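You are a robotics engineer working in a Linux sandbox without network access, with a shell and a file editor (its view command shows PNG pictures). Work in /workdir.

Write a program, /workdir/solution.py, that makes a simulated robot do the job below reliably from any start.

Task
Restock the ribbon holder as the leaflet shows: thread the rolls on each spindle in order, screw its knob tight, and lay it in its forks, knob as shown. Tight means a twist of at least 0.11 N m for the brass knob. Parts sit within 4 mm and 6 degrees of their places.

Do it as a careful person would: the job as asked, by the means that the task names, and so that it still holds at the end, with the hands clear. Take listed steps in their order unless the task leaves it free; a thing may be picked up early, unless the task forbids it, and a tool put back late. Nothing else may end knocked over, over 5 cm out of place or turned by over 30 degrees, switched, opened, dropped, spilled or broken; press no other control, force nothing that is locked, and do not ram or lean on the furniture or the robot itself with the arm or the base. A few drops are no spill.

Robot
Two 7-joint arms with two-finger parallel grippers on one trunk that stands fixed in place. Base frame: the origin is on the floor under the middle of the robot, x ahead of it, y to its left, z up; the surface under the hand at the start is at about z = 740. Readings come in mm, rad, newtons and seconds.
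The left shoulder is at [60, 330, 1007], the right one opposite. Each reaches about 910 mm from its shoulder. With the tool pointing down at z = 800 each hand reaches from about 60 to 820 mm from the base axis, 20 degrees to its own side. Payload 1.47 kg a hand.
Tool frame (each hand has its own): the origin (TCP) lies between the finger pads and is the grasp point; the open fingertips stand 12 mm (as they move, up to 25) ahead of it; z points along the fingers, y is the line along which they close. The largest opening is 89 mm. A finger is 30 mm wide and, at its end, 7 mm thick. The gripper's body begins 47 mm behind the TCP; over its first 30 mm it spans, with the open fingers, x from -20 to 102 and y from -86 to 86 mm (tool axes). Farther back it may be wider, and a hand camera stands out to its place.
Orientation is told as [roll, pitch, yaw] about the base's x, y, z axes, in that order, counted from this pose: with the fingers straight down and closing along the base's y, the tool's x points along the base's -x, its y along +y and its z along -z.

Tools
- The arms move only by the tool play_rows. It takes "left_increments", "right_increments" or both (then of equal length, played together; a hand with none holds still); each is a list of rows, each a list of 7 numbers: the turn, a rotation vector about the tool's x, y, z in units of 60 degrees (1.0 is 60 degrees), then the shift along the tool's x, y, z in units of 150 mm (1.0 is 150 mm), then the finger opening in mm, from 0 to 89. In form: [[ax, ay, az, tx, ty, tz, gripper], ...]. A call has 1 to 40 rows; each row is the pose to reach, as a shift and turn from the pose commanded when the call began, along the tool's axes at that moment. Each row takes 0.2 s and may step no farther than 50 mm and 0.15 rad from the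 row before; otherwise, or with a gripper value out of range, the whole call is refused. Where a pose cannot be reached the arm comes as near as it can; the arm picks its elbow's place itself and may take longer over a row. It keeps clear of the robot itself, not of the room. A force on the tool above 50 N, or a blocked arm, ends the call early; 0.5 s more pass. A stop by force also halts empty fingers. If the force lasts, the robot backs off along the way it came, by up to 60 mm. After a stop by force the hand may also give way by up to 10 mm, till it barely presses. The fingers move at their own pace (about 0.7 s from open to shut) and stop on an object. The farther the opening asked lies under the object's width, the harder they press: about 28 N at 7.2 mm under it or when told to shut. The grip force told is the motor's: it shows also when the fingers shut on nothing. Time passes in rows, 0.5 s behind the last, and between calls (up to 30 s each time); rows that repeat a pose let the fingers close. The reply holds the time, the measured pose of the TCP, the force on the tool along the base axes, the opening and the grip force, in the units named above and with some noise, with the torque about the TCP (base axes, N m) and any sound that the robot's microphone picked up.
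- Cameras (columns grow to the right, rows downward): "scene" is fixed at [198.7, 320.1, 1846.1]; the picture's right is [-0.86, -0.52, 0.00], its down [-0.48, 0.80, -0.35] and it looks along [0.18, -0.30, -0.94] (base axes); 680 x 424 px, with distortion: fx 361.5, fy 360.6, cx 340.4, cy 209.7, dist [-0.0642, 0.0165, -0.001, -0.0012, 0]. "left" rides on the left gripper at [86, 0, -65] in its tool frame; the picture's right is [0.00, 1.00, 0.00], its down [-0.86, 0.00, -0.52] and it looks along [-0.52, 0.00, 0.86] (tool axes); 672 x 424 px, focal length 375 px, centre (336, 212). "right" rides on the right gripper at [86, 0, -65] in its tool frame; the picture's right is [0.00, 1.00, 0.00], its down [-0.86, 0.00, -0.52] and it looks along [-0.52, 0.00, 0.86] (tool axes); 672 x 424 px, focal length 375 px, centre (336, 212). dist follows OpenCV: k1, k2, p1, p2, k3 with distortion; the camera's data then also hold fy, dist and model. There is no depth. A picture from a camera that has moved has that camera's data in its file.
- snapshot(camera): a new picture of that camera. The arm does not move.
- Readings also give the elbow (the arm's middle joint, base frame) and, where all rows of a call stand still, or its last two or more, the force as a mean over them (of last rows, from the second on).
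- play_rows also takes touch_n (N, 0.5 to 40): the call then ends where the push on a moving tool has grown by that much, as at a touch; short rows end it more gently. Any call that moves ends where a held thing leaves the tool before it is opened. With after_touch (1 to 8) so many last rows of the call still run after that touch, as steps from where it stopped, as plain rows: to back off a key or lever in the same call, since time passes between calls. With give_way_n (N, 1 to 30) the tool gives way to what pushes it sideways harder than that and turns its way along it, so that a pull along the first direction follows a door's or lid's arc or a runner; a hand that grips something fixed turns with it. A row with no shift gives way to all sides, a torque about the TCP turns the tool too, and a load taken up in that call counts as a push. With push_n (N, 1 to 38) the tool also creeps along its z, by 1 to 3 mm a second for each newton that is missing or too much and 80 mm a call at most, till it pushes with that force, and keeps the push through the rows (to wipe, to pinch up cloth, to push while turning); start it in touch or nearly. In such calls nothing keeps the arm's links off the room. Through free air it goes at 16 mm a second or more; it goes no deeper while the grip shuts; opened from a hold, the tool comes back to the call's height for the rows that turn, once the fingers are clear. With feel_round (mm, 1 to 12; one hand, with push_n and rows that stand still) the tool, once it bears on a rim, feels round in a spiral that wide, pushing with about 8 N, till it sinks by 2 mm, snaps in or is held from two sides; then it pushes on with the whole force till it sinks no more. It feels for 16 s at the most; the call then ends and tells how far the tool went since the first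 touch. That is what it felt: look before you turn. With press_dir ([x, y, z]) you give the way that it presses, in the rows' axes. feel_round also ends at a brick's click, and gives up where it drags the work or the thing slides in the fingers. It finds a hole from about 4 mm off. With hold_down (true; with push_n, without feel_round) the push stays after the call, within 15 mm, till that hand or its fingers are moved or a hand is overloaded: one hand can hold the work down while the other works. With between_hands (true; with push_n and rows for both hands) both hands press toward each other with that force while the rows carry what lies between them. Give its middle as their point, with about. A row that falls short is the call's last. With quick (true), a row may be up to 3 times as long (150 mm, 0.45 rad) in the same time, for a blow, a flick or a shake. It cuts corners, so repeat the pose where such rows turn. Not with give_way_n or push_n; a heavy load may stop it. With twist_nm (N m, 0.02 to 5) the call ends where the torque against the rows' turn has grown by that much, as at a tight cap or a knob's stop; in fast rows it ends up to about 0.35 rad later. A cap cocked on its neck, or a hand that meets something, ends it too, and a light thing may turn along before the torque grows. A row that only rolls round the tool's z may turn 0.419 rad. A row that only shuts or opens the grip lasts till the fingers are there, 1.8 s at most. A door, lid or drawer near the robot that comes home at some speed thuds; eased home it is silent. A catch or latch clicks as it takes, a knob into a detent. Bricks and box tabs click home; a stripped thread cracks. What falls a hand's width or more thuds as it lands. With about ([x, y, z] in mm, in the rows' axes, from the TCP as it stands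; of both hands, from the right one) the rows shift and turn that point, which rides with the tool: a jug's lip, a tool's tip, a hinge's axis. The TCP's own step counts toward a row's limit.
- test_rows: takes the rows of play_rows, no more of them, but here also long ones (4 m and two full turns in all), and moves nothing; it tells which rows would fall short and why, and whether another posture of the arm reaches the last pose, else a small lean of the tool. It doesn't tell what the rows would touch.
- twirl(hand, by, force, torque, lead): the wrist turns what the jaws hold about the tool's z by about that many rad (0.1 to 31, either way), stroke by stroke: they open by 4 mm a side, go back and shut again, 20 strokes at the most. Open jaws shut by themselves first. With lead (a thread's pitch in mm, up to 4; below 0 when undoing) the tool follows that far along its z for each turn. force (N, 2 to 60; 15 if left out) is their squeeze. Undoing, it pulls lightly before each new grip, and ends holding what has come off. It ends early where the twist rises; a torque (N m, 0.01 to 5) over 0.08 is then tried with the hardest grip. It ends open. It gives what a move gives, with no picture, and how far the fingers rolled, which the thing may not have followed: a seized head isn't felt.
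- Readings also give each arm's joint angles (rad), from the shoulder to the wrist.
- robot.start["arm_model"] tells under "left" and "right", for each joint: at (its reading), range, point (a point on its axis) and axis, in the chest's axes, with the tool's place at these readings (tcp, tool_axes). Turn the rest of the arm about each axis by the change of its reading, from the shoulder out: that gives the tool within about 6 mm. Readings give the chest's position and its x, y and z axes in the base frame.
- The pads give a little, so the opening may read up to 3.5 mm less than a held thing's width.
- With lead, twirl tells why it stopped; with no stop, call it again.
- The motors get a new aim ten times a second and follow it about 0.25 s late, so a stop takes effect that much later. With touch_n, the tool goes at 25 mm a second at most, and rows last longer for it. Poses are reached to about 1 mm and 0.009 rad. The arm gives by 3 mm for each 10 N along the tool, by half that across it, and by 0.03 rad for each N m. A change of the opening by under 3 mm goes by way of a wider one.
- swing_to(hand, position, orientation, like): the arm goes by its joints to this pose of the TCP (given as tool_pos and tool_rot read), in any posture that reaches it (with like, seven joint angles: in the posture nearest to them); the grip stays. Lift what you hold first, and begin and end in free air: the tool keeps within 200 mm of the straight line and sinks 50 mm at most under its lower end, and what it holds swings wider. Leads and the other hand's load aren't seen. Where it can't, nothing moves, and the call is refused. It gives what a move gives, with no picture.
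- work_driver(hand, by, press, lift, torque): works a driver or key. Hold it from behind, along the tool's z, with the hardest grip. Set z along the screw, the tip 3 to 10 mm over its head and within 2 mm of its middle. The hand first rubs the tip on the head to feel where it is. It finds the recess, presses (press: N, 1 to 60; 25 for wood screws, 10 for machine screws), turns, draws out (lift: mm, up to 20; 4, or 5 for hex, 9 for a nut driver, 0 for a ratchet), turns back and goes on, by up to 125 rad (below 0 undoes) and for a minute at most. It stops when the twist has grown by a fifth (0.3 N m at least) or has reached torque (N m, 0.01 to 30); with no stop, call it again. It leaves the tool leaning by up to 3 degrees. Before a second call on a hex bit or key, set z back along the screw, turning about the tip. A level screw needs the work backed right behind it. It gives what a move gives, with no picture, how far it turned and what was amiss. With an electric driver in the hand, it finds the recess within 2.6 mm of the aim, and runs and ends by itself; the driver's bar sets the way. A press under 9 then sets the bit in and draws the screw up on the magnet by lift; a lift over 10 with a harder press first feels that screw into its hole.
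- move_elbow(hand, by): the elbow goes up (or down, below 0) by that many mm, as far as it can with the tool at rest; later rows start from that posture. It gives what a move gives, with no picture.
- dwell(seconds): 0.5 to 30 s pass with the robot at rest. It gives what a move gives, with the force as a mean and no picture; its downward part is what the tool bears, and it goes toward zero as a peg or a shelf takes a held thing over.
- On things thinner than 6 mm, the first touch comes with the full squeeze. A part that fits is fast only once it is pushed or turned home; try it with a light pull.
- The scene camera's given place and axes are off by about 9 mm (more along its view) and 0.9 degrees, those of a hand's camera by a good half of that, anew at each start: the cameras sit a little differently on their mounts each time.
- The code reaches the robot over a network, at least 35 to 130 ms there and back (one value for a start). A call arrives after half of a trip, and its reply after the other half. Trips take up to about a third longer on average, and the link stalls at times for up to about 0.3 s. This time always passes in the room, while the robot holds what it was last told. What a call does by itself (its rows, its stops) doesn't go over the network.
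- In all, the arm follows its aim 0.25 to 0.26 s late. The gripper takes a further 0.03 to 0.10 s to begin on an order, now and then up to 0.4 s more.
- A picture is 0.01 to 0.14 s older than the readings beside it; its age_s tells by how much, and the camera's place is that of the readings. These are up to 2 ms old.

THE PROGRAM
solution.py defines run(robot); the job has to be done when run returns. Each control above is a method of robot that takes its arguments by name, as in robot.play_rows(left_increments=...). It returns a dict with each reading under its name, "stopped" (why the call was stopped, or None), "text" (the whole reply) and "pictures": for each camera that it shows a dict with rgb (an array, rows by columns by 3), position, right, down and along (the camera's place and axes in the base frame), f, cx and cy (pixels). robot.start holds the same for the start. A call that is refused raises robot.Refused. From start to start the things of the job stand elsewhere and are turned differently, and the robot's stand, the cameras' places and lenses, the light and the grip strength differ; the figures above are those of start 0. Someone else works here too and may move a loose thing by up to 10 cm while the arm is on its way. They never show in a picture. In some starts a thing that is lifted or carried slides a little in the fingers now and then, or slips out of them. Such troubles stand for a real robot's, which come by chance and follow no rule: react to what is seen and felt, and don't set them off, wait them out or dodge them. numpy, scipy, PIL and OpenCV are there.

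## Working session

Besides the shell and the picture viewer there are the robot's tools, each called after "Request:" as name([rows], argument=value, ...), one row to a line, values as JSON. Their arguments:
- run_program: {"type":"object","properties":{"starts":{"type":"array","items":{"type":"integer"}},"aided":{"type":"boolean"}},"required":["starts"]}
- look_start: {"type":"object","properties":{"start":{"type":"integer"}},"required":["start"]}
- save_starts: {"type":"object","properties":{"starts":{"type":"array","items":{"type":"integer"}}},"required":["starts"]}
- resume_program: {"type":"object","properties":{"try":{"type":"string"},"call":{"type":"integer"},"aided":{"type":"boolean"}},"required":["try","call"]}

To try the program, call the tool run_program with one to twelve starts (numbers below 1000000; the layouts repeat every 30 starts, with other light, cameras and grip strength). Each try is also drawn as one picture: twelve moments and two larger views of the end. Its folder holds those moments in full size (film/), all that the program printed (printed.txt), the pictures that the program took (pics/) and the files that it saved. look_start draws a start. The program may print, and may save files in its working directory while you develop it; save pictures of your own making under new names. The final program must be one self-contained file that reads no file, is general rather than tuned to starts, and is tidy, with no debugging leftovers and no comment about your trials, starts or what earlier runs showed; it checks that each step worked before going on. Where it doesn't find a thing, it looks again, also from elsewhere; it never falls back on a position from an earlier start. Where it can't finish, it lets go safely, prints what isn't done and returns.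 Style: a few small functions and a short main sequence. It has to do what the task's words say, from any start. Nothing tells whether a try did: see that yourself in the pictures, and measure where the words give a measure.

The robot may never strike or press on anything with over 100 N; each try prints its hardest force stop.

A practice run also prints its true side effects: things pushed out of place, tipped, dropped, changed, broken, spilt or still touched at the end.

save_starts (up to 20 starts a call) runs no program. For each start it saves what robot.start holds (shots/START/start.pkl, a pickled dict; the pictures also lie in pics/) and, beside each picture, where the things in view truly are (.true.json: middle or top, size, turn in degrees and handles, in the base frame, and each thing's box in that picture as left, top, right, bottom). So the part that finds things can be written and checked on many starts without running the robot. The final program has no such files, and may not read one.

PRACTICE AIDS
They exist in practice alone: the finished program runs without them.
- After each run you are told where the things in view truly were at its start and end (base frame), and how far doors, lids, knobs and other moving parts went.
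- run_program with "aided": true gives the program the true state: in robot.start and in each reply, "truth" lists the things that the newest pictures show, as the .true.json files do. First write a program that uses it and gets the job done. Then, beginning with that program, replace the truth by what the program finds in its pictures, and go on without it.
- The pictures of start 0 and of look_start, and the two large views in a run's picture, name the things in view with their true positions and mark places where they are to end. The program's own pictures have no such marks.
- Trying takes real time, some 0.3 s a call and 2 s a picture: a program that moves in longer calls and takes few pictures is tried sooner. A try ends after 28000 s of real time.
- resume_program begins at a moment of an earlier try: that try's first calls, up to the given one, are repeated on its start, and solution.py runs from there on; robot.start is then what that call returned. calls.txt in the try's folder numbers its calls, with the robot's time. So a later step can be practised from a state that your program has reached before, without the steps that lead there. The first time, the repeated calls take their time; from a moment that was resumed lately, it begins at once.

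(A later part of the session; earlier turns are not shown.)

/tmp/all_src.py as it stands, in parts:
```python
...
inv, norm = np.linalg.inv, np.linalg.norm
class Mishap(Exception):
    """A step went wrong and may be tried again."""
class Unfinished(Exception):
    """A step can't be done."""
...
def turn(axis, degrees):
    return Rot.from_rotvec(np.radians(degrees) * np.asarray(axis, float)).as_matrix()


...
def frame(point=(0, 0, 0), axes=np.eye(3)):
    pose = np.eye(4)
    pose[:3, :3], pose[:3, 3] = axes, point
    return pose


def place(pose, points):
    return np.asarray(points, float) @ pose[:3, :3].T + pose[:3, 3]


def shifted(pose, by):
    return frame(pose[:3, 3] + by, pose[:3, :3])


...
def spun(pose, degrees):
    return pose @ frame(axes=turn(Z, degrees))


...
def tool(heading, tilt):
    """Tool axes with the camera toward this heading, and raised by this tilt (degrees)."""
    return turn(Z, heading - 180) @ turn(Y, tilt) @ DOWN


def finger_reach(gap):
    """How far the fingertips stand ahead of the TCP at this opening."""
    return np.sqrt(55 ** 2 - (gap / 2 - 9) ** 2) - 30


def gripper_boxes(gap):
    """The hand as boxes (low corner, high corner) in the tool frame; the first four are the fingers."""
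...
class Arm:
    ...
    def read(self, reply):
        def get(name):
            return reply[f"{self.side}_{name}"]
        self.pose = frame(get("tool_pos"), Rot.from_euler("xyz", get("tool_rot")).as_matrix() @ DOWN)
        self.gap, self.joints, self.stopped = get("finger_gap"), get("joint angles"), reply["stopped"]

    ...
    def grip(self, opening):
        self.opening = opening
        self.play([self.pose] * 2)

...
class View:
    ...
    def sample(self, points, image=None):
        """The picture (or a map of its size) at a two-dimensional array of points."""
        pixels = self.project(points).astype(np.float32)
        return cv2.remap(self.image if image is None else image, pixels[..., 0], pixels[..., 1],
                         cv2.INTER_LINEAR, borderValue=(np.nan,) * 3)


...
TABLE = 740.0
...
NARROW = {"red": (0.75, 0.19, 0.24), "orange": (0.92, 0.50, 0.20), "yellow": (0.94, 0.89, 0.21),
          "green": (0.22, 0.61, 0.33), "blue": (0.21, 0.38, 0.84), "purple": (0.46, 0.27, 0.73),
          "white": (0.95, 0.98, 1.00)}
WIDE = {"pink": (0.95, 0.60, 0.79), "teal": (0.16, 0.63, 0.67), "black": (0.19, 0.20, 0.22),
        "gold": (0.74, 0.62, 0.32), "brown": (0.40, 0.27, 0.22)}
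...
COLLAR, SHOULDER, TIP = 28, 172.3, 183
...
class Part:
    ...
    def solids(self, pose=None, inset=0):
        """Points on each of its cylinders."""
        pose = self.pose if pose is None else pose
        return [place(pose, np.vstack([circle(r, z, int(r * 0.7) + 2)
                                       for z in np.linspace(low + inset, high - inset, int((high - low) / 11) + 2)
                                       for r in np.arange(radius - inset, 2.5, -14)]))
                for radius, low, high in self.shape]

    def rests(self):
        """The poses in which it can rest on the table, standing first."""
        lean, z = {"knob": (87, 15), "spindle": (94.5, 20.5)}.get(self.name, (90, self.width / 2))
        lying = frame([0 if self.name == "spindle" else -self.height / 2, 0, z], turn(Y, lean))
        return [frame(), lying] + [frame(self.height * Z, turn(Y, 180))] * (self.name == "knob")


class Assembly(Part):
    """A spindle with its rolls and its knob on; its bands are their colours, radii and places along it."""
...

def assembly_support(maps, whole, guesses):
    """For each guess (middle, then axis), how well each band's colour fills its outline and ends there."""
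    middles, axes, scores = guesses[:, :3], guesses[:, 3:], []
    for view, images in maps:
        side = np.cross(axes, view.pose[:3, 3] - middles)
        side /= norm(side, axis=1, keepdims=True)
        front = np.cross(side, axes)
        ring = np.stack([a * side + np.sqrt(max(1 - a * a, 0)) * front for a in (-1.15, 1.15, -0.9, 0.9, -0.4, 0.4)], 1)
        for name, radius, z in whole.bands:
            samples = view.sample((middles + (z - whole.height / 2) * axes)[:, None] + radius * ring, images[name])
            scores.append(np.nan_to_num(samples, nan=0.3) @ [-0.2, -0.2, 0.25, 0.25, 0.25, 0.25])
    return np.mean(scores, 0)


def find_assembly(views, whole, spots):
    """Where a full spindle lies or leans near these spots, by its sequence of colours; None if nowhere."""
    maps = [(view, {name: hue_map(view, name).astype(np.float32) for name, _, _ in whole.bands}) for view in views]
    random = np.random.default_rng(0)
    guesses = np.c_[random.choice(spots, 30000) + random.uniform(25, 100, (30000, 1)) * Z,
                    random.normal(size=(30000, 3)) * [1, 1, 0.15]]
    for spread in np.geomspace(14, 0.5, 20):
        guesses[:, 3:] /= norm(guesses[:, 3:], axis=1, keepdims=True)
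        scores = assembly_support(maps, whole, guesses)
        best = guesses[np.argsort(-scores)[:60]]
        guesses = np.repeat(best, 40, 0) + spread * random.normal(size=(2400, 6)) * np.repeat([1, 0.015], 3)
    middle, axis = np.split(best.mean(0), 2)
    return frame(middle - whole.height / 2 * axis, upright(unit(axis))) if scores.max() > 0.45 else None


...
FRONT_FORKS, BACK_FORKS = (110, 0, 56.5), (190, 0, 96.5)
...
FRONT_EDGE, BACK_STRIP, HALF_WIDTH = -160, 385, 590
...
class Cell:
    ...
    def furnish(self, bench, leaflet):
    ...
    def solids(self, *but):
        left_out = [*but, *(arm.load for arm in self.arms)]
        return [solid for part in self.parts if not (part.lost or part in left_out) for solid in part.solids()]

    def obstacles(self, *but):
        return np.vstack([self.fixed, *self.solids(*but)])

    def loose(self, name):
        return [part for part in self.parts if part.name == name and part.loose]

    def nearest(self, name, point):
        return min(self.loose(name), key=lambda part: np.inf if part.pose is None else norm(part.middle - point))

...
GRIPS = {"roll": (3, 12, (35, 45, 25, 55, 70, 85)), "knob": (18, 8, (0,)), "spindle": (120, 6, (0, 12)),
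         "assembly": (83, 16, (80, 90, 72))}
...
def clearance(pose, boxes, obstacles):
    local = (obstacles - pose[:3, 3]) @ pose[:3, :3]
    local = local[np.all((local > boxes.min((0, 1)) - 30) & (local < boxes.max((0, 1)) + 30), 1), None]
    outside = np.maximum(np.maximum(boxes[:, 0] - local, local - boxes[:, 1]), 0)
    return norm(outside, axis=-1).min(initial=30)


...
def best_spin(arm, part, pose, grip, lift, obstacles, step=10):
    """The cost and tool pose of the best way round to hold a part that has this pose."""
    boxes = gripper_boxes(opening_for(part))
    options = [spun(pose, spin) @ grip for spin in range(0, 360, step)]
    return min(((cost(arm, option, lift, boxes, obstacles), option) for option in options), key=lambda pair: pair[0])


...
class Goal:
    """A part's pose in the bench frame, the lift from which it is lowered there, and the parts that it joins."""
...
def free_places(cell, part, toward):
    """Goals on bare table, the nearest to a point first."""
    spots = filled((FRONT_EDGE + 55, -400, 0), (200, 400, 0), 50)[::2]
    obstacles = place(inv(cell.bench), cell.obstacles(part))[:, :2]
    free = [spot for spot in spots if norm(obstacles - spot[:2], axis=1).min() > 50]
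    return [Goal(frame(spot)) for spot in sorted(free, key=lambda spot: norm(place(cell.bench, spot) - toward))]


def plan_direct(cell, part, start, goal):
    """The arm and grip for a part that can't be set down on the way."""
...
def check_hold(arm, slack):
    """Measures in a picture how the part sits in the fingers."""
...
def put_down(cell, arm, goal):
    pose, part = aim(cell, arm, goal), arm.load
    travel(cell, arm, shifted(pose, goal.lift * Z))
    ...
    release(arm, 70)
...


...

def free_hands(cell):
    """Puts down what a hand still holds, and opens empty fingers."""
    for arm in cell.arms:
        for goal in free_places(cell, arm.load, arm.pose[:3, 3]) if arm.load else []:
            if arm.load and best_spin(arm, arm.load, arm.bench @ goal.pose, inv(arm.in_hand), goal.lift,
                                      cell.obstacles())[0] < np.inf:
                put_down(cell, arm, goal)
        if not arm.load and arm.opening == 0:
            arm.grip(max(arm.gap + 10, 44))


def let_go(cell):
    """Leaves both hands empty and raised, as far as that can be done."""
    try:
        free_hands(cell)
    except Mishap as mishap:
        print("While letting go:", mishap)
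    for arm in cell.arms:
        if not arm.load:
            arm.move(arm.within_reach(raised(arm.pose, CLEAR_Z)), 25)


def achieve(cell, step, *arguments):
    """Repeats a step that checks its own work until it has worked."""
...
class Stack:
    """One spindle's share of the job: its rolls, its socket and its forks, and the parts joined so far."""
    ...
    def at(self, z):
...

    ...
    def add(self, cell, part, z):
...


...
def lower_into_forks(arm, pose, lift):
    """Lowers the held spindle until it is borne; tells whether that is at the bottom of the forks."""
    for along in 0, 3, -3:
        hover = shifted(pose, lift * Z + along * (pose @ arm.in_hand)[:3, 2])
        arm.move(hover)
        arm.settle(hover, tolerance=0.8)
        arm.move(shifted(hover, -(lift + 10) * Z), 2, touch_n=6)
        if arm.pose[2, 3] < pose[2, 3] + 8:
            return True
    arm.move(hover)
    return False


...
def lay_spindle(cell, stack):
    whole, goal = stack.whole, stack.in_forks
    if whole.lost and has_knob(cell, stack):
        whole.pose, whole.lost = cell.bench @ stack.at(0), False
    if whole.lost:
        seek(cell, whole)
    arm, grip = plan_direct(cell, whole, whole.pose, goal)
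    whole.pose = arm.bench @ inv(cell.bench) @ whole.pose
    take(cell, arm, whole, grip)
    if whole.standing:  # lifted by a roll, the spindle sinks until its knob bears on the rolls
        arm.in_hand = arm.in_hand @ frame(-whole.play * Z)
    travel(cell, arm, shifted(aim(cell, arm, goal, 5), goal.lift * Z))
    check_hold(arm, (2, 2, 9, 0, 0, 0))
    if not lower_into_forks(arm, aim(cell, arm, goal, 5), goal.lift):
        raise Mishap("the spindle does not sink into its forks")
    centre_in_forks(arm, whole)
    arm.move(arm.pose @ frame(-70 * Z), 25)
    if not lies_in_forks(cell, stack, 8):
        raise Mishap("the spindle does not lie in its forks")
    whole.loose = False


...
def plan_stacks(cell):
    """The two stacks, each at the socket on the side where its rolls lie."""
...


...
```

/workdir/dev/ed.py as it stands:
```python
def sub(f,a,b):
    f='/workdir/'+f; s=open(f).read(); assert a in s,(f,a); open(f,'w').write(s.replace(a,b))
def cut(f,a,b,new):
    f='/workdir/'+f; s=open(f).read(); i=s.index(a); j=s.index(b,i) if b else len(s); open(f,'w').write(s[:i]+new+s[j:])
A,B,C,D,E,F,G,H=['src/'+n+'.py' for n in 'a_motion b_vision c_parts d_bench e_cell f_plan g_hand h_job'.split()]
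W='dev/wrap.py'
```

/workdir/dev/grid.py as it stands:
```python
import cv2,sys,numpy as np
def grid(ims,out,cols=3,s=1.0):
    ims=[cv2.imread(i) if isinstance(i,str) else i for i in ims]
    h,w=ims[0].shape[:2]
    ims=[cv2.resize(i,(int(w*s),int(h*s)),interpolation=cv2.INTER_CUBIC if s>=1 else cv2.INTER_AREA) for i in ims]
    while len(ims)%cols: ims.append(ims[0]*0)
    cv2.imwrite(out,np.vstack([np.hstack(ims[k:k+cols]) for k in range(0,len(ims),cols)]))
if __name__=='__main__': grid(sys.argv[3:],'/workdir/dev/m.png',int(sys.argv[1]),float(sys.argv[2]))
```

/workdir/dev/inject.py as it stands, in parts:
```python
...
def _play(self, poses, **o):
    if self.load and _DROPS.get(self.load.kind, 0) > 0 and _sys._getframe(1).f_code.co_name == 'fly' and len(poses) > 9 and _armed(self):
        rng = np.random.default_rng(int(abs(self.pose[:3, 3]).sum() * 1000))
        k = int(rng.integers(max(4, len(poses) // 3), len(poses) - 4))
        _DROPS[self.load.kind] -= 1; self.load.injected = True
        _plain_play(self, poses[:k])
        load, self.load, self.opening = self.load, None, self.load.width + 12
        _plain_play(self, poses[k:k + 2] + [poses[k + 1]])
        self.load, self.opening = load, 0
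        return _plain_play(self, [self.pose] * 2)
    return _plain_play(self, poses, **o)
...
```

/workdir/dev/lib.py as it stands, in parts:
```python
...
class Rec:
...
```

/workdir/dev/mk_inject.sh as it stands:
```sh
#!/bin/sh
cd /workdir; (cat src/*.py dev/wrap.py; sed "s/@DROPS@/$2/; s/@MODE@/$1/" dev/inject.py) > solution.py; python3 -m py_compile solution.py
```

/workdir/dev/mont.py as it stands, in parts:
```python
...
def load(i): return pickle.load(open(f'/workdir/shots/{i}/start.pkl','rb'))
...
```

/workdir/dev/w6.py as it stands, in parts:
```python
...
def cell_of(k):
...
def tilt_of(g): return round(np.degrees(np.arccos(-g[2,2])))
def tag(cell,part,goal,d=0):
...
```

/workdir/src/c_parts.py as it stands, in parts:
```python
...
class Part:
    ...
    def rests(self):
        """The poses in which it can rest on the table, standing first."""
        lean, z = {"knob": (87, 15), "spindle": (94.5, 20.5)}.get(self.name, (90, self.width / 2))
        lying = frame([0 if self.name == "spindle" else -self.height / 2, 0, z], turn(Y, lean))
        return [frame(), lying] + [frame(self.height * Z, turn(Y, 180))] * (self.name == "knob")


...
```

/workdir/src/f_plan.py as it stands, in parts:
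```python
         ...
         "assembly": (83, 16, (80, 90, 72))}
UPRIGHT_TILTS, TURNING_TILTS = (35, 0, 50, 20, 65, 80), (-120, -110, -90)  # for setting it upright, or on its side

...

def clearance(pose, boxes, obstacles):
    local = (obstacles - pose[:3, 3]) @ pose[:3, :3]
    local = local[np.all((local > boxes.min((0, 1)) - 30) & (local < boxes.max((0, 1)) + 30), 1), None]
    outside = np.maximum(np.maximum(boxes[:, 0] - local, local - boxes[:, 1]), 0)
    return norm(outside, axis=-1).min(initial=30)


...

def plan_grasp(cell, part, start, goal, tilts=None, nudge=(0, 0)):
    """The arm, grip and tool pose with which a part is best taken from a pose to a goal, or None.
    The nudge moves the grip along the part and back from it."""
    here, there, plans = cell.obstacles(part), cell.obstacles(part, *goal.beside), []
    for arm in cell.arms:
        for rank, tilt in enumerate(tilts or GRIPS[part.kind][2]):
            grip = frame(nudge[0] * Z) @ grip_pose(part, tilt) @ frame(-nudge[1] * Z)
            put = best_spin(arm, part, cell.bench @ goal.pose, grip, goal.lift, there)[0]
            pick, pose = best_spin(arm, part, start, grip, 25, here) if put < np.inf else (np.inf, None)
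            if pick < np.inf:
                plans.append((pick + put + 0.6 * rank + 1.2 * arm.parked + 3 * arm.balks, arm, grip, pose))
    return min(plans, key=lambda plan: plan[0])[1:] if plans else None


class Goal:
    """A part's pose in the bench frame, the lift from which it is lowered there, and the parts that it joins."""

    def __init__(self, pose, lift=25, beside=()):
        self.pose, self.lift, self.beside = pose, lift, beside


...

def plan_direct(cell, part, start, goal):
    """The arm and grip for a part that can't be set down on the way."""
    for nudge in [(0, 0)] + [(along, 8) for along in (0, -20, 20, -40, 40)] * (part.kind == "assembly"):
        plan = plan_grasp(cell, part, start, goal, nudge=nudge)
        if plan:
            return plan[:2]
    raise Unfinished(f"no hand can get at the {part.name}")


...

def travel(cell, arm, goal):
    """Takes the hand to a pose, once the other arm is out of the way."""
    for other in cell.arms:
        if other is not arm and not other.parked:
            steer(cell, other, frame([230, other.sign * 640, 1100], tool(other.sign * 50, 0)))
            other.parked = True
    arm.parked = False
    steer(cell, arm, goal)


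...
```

View /workdir/dev/m.png

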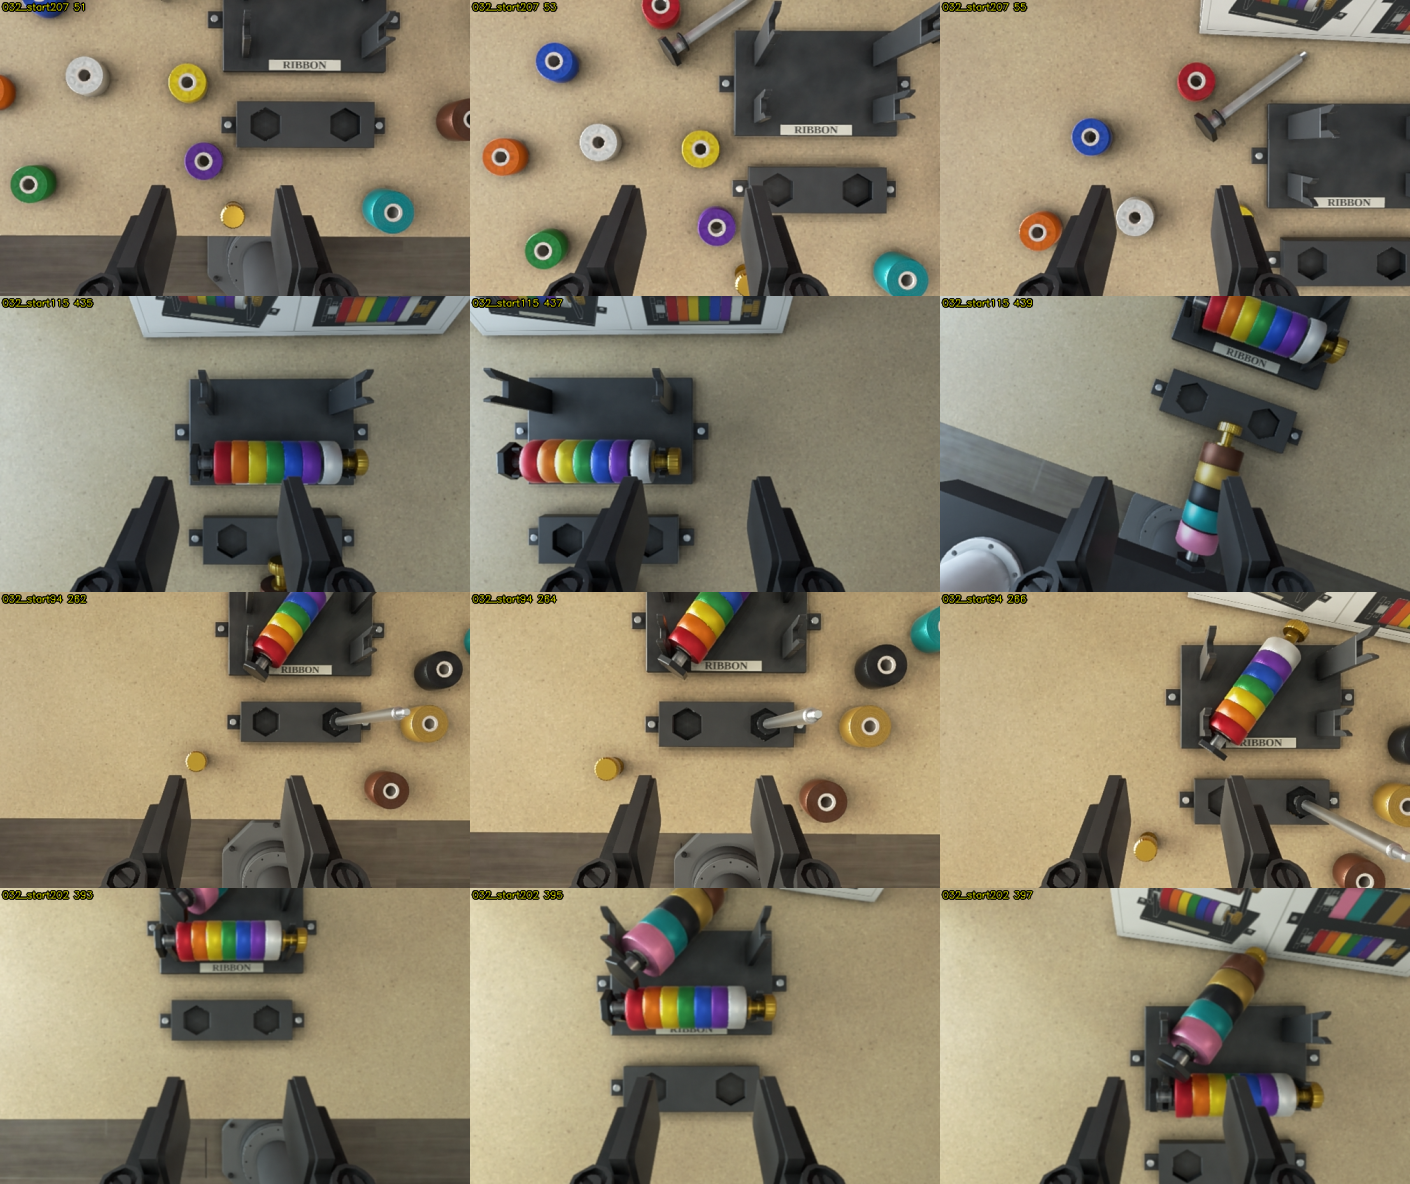

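```bash
cd /workdir/dev; head -c 1800 w6.py; python3 - <<'E'
import pickle,numpy as np
L=pickle.load(open('layouts.pkl','rb')); print(type(L),len(L)); x=L[0] if isinstance(L,list) else next(iter(L.items())); print(str(x)[:700])
E
```

```text
from lib import *
import time
LAY=pickle.load(open('layouts.pkl','rb'))
def cell_of(k):
    st=pickle.load(open(f'/workdir/shots/{k}/start.pkl','rb')); cell=Cell(types.SimpleNamespace(start=st)); B,L=LAY[k]; cell.furnish(B,L); T=ordered(k)
    for a in cell.arms: a.bench=B
    for kind in('roll','knob','spindle'):
        for p,t in zip([p for p in cell.parts if p.kind==kind],[t for t in T if kind in t['name']]):
            p.pose=frame([*t['centre'][:2],740]); p.lost=False
            if t.get('tilt',0)>80: p.pose=frame([559,-107,740],turn(Z,-106))@p.rests()[1]
    return cell
def tilt_of(g): return round(np.degrees(np.arccos(-g[2,2])))
def tag(cell,part,goal,d=0):
    if d>4: return "LOOP"
    try: arm,grip,pose,stop=plan_fetch(cell,part,goal)
    except (Unfinished,Mishap): return f'**{part.name}**'
    s=f"{arm.side[0]}{tilt_of(grip)}"; room=clearance(pose,gripper_boxes(opening_for(part)),cell.obstacles(part))
    if room<6: s+=f'({room:.0f})'
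    if stop: part.pose=cell.bench@stop.pose; part.pose[2,3]-=7*(not part.standing); s+=">"+tag(cell,part,goal,d+1)
    return s
if __name__=='__main__':
  for k in map(int,sys.argv[1:]):
    t0=time.time(); cell=cell_of(k); o=[]
    stacks=[Stack(NARROW,55,FRONT_FORKS),Stack(WIDE,-55,BACK_FORKS)]
    near_=lambda n,s:min(cell.loose(n),key=lambda p:norm(p.middle-place(cell.bench,s.socket)))
    for s in stacks:
        p=near_('spindle',s)
        if norm((p.middle-place(cell.bench,s.socket))[:2])<5: s.add(cell,p,0)
    for knob in cell.loose('knob'):
        if any(norm(knob.pose[:3, 3] - place(cell.bench, stack.socket)) < 90 for stack in stacks):
            places = [goal for goal in free_places(cell, knob, knob.middle) if norm(goal.pose[:2, 3] / [95, 190]) > 1]
            goal = next((goal for goal in places if plan_grasp<class 'dict'> 30
(0, (array([[  1.,   0.,   0., 420.],
       [  0.,   1.,   0.,  20.],
       [  0.,   0.,   1., 740.],
       [  0.,   0.,   0.,   1.]]), array([[ 9.87688341e-01, -1.56434465e-01,  0.00000000e+00,
         7.44000000e+02],
       [ 1.56434465e-01,  9.87688341e-01,  0.00000000e+00,
         6.00000000e+01],
       [ 0.00000000e+00,  0.00000000e+00,  1.00000000e+00,
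         7.40000000e+02],
       [ 0.00000000e+00,  0.00000000e+00,  0.00000000e+00,
         1.00000000e+00]])))
```

```bash
cd /workdir/dev; cat > mc.py <<'E'
from w6 import *
from scipy.spatial import cKDTree
from multiprocessing import Pool
def scatter(cell,part,rng,centre,sd):
    tree=cKDTree(cell.obstacles(part))
    for _ in range(3000):
        c=centre()+rng.normal(size=3)*sd; loc=place(inv(cell.bench),c)
        if not FRONT_EDGE+10<loc[0]<BACK_STRIP or place(inv(cell.leaflet),c)[0]>0: continue
        rest=part.rests()[1] if part.kind=='assembly' else frame(-91*X)@part.rests()[1]
        for up in 0,8.5:
            pose=frame([c[0],c[1],740+up],turn(Z,rng.uniform(0,360)))@rest
            if up and not(75<loc[0]<224 and abs(loc[1])<114): continue
            P=np.vstack(part.solids(pose))
            hit=tree.query(P)[0]<6
            if not (hit&(P[:,2]>740+up+(6 if up else 0))).any(): return pose
def setup(job):
    kind,seed=job; rng=np.random.default_rng(seed); cell=cell_of(seed%30)
    stacks=[Stack(NARROW,55,FRONT_FORKS),Stack(WIDE,-55,BACK_FORKS)]; sp=cell.loose('spindle')
    if kind=='spindle':
        j=seed//30%2; part=sp[j]
        if j: stacks[0].add(cell,sp[0],0)
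        a,b=part.pose[:3,3].copy(),place(cell.bench,stacks[j].socket)
        part.pose=scatter(cell,part,rng,lambda:a+(b-a)*rng.uniform(),[60,60,0]); return cell,part,Goal(stacks[j].at(0),42)
    A=[Assembly([Part(n) for n in s.names],cell.bench@s.in_forks.pose) for s in stacks]
    if kind=='narrow':
        stacks[1].add(cell,sp[1],0); cell.parts=[p for p in cell.parts if p.name in WIDE]+[sp[1],cell.loose('knob')[1],A[0]]; j=0
    else: cell.parts=A; j=1
    A[j].pose=scatter(cell,A[j],rng,lambda:place(cell.bench,[70+40*j,0,0]),[80,70,0]); return cell,A[j],stacks[j].in_forks
def one(job):
    t0=time.time(); cell,part,goal=setup(job); where=place(inv(cell.bench),part.middle)[:2]; yaw=np.degrees(np.arctan2(part.pose[1,2],part.pose[0,2]))
    if job[0]=='spindle': s=tag(cell,part,goal)
    else:
        try: arm,grip=plan_direct(cell,part,part.pose,goal); s=f"{arm.side[0]}{tilt_of(grip)}{'r' if grip[2,0]<0 else ''}@{grip[2,3]:.0f}"
        except Unfinished: s='**'
    return job,s,cell.bench[:2,3],where,yaw,time.time()-t0
if __name__=='__main__':
    for kind in sys.argv[2:]:
        R=Pool(2).map(one,[(kind,s) for s in range(int(sys.argv[1]))],1); bad=[x for x in R if '**' in x[1] or 'LOOP' in x[1]]
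        print(kind,'failed',len(bad),'of',len(R),'mean time %.1f max %.1f'%(np.mean([x[-1] for x in R]),max(x[-1] for x in R)))
        for j,s,b,w,y,t in bad[:12]: print('  ',j[1],s,b.astype(int),w.astype(int),int(y))
E
export OMP_NUM_THREADS=1; time python3 mc.py 60 narrow wide spindle
```

```text
narrow failed 5 of 60 mean time 1.3 max 3.7
   3 ** [570  70] [ 87 178] 173
   4 ** [620  70] [250 150] -10
   37 ** [570  20] [217  25] 56
   50 ** [570 120] [132   3] 157
   53 ** [520 170] [ 54 169] -165
wide failed 5 of 60 mean time 1.5 max 4.9
   3 ** [570  70] [127 178] 173
   15 ** [570  70] [273  51] 71
   19 ** [520 -30] [ 130 -163] -179
   43 ** [570  70] [254  13] -90
   48 ** [520  20] [271  62] -105
Still running in the background as job /tmp/bash_jobs.1000/c8fd57ee0f8a (pid 9785).
```

```bash
tail -n +13 /tmp/bash_jobs.1000/c8fd57ee0f8a/stdout
```

```text
spindle failed 25 of 60 mean time 21.7 max 149.9
   2 l110>**spindle** [520 120] [175 274] -157
   3 **spindle** [570  70] [ 179 -236] -12
   8 **spindle** [520 -30] [ -81 -180] -46
   11 **spindle** [520  20] [206 -65] -25
   13 **spindle** [570  70] [-82  77] -65
   17 **spindle** [470  70] [  58 -259] -56
   19 **spindle** [520 -30] [-78 194] 155
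   22 **spindle** [520 170] [-96 101] 24
   23 **spindle** [520 170] [ 130 -231] -2
   25 **spindle** [420  70] [132  51] 76
   31 **spindle** [470  20] [   5 -220] 86
   33 l110(6)>l110>l110>l110>l110>LOOP [570  70] [-117 -173] 6
```

```bash
cd /workdir; cp -r src old/src_032; cd dev; cat > e.py <<'E'
from ed import *
cut(F,'UPRIGHT_TILTS, TURNING_TILTS','def clearance','''# For a part that has fallen or stands badly: the tilts with which it is set upright, those with which it is
# turned round as it lies, and how far the grip may be moved along a long part and back from it.
UPRIGHT_TILTS = (35, 0, 50, 20, 65, 80, 90)
TURNING_TILTS = (-120, -110, -90, 90, 75, -75, 105, 60, -60, 120)
NUDGES = {"spindle": [(0, 0), (-40, 2), (-80, 2)], "assembly": [(along, 8) for along in (0, -20, 20, -40, 40)]}


def grip_pose(part, tilt):
    """The tool's pose in the frame of the part that it holds."""
    low, past, _ = GRIPS[part.kind]
    axes, sine = tool(0, tilt), np.sin(np.radians(tilt))
    z = low + 15 * abs(sine) if abs(tilt) <= 90 or part.kind in NUDGES else part.height - 2 - 15 * abs(sine)
    return frame([past * sine, 0, z] - axes[:, 2] * finger_reach(part.width), axes)


def opening_for(part):
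    return (56 if part.standing else 36) if part.name == "spindle" else part.width + 16


''')
cut(F,'def plan_grasp','class Goal','''def open_grips(cell, part, start, tilts):
    """The grips with these tilts, nudged or not, by which a hand can get at a part that has this pose."""
    body, own, others = gripper_boxes(opening_for(part))[4:], np.vstack(part.solids(frame())), cell.obstacles(part)
    grips = [frame(along * Z) @ grip_pose(part, tilt) @ frame(-back * Z)
             for along, back in NUDGES.get(part.kind, [(0, 0)]) for tilt in tilts]
    return [grip for grip in grips if clearance(grip, body, own) > 3
            and any(best_spin(arm, part, start, grip, 25, others)[0] < np.inf for arm in cell.arms)]


def plan_grasp(cell, part, start, goal, grips=None):
    """The arm, grip and tool pose with which a part is best taken from a pose to a goal, or None."""
    here, there, plans = cell.obstacles(part), cell.obstacles(part, *goal.beside), []
    for arm in cell.arms:
        for rank, grip in enumerate([grip_pose(part, tilt) for tilt in GRIPS[part.kind][2]] if grips is None else grips):
            pick, pose = best_spin(arm, part, start, grip, 25, here)
            put = best_spin(arm, part, cell.bench @ goal.pose, grip, goal.lift, there)[0] if pick < np.inf else np.inf
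            if put < np.inf:
                plans.append((pick + put + 0.6 * rank + 1.2 * arm.parked + 3 * arm.balks, arm, grip, pose))
    return min(plans, key=lambda plan: plan[0])[1:] if plans else None


''')
cut(F,'def plan_direct','def travel','''def side_places(cell, part, toward):
    """Goals on bare table for a part on its side."""
    obstacles = place(inv(cell.bench), cell.obstacles(part))[:, None, :2]
    for spot in free_places(cell, part, toward)[::2]:
        for yaw in 0, 90, -90, 180, 45, -45:
            pose = shifted(spun(spot.pose, yaw) @ part.rests()[1], 7 * Z)
            axis = place(pose, np.outer(np.linspace(0, part.height, 7), Z))[:, :2]
            if norm(obstacles - axis, axis=-1).min() > 40 and axis[:, 0].min() > FRONT_EDGE + 20:
                yield Goal(pose)


def plan_upright(cell, part, start, spots):
    """A grasp by which a part is set upright at one of these spots, with that spot; None if there is none."""
    grips = open_grips(cell, part, start, UPRIGHT_TILTS)
    for spot in spots if grips else []:
        plan = plan_grasp(cell, part, start, spot, grips)
        if plan:
            return *plan, spot
    return None


def plan_fetch(cell, part, goal):
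    """A grasp that leads to the goal, or else one that leads to a better place on the table, with that place:
    upright if that can be done, else on its side."""
    direct = plan_grasp(cell, part, part.pose, goal)
    if direct:
        return *direct, None
    middle = [400, cell.bench[1, 3] / 2, TABLE]
    spots = [spot for spot in free_places(cell, part, middle)[:20] if plan_grasp(cell, part, cell.bench @ spot.pose, goal)]
    upright_plan = plan_upright(cell, part, part.pose, spots)
    if upright_plan:
        return upright_plan
    grips = [] if part.standing else open_grips(cell, part, part.pose, TURNING_TILTS)
    for aside in side_places(cell, part, middle) if grips else []:
        plan = plan_grasp(cell, part, part.pose, aside, grips)
        if plan and plan_upright(cell, part, shifted(cell.bench @ aside.pose, -7 * Z), spots):
            return *plan, aside
    part.lost = True
    raise Mishap(f"no hand can get at the {part.name}")


def plan_direct(cell, part, start, goal):
    """The arm and grip for a part that isn't set down on the way."""
    plan = plan_grasp(cell, part, start, goal)
    if not plan and part.kind == "assembly":
        plan = plan_grasp(cell, part, start, goal, open_grips(cell, part, start, TURNING_TILTS[2:]))
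    if not plan:
        raise Unfinished(f"no hand can get at the {part.name}")
    return plan[:2]


''')
sub(C,'''        lying = frame([0 if self.name == "spindle" else -self.height / 2, 0, z], turn(Y, lean))''','''        lying = frame([0 if self.name == "spindle" else -self.height / 2, 0, z], turn(Y, lean))''')
E
python3 e.py; export OMP_NUM_THREADS=1; time python3 mc.py 60 narrow wide; time timeout 450 python3 mc.py 40 spindle
```

```text
narrow failed 0 of 60 mean time 2.5 max 7.8
wide failed 2 of 60 mean time 1.8 max 8.4
   15 ** [570  70] [273  51] 71
   43 ** [570  70] [254  13] -90
spindle failed 0 of 40 mean time 9.2 max 23.7
real	2m8.969s
user	4m6.615s
sys	0m2.018s

real	3m7.372s
user	6m3.553s
sys	0m0.526s
```

```bash
cd /workdir/dev; cat > e.py <<'E'
from ed import *
cut(C,'def assembly_support','def find_assembly','''def assembly_support(maps, whole, guesses):
    """For each guess (middle, then axis), how well each band in view fills its outline with its colour and ends there."""
    middles, axes, scores = guesses[:, :3], guesses[:, 3:], []
    for view, images in maps:
        side = np.cross(axes, view.pose[:3, 3] - middles)
        side /= norm(side, axis=1, keepdims=True)
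        front = np.cross(side, axes)
        ring = np.stack([a * side + np.sqrt(max(1 - a * a, 0)) * front for a in (-1.15, 1.15, -0.9, 0.9, -0.4, 0.4)], 1)
        for name, radius, z in whole.bands:
            samples = view.sample((middles + (z - whole.height / 2) * axes)[:, None] + radius * ring, images[name])
            scores.append(np.nan_to_num(samples - 0.3) @ [-0.2, -0.2, 0.25, 0.25, 0.25, 0.25])
    return np.sum(scores, 0) / (len(whole.bands) * min(len(maps), 3)) + 0.18


''')
sub(H,'''    for along in 0, 3, -3:
        hover''','''    for along in 0, 5, -5, 10, -10:
        hover''')
sub(H,'''    check_hold(arm, (2, 2, 9, 0, 0, 0))
''','''    if 0 < place(arm.in_hand, SHOULDER * Z)[0] < 80:  # the knob is in the camera's view
        check_hold(arm, (2, 2, 9, 0, 0, 0))
''')
cut(G,'def free_hands','def let_go','''def free_hands(cell):
    """Puts down what a hand still holds, upright or else on its side, and opens empty fingers."""
    for arm in cell.arms:
        for places in free_places, side_places:
            for goal in places(cell, arm.load, arm.pose[:3, 3]) if arm.load else []:
                if best_spin(arm, arm.load, arm.bench @ goal.pose, inv(arm.in_hand), goal.lift, cell.obstacles())[0] < np.inf:
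                    put_down(cell, arm, goal)
                    break
        if not arm.load and arm.opening == 0:
            arm.grip(max(arm.gap + 10, 44))


''')
E
python3 e.py; cat > b8.py <<'E'
from lib import *
import time
r=Rec('032_start115'); cell=r.cell; b=r.arms['left'].bench; cell.furnish(b,shifted(b,[340,0,0]))
V=[r.view(n) for n,w in r.who.items() if 'tour' in w and 'seek' in w and n>426]; print(len(V))
w=Assembly([Part(n) for n in WIDE],b); t=time.time(); p=find_assembly(V,w,cell.spots); print(None if p is None else (place(p,91.5*Z),p[:3,2]),time.time()-t)
w=Assembly([Part(n) for n in NARROW],b); p=find_assembly(V,w,cell.spots); print(None if p is None else (place(p,91.5*Z),p[:3,2]))
E
python3 b8.py
```

```text
12
(array([293. ,  54.1, 768.4]), array([1. , 0.1, 0. ])) 12.783608675003052
(array([531. ,  79.7, 796.5]), array([ 0., -1., -0.]))
```

```bash
cd /workdir/dev; python3 - <<'E'
s=open('mc.py').read()
s=s.replace("rest=part.rests()[1] if part.kind=='assembly' else","rest=part.rests()[rng.integers(1,len(part.rests()))] if part.name!='spindle' else")
s=s.replace("    A=[Assembly(","""    if kind in('roll','knob'):
        for s,p in zip(stacks,sp): s.add(cell,p,0)
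        j=seed//30%2; s=stacks[j]; k=rng.integers(len(s.names)) if kind=='roll' else len(s.names)
        if j:
            A=Assembly([Part(n) for n in NARROW],cell.bench@stacks[0].in_forks.pose); kn=cell.loose('knob')[0]
            cell.parts=[p for p in cell.parts if p.name not in NARROW and p is not sp[0] and p is not kn]+[A]
        for n in s.names[:k]: s.add(cell,cell.loose(n)[0],s.top)
        if kind=='roll': part=cell.loose(s.names[k])[0]; low=max(s.top+1,TIP-100); goal=Goal(s.at(low),TIP+10-low,s.parts)
        else: part=cell.loose('knob')[0]; goal=Goal(s.at(TIP-3),12,s.parts)
        a,b=part.pose[:3,3].copy(),place(cell.bench,s.socket)
        part.pose=scatter(cell,part,rng,lambda:a+(b-a)*rng.uniform(),[90,90,0]); return cell,part,goal
    A=[Assembly(""")
s=s.replace("if job[0]=='spindle': s=","if job[0] in('spindle','roll','knob'): s=")
open('mc.py','w').write(s)
E
export OMP_NUM_THREADS=1; time timeout 560 python3 mc.py 60 roll knob
```

```text
roll failed 0 of 60 mean time 4.4 max 38.5
knob failed 4 of 60 mean time 12.5 max 28.8
   11 **knob** [520  20] [174  53] 25
   14 **knob** [570 120] [-107  -53] -162
   21 **knob** [470 120] [ 106 -164] -6
   48 **knob** [520  20] [ 245 -106] -49
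real	8m44.526s
user	16m19.641s
sys	0m1.450s
```

```bash
cd /workdir/dev; sed -i 's/k = int(rng.integers(max(4, len(poses) \/\/ 3), len(poses) - 4))/k = int(rng.integers(4, len(poses) - 4))/' inject.py; cat >> inject.py <<'E'
if '@MODE@' == 'spindle':
    def restock(cell):
        achieve(cell, survey)
        stacks = plan_stacks(cell)
        for stack in stacks:
            achieve(cell, check_socket, stack)
        for stack in stacks:
            if stack.parts: continue
            sp = cell.nearest("spindle", place(cell.bench, stack.socket))
            try: achieve(cell, seat_spindle, stack); print('seated')
            except Unfinished as e:
                print('FAILED', e); free_hands(cell); sp.loose = False
E
cd ..; dev/mk_inject.sh spindle "spindle=2"
```

```text
(no output)
```

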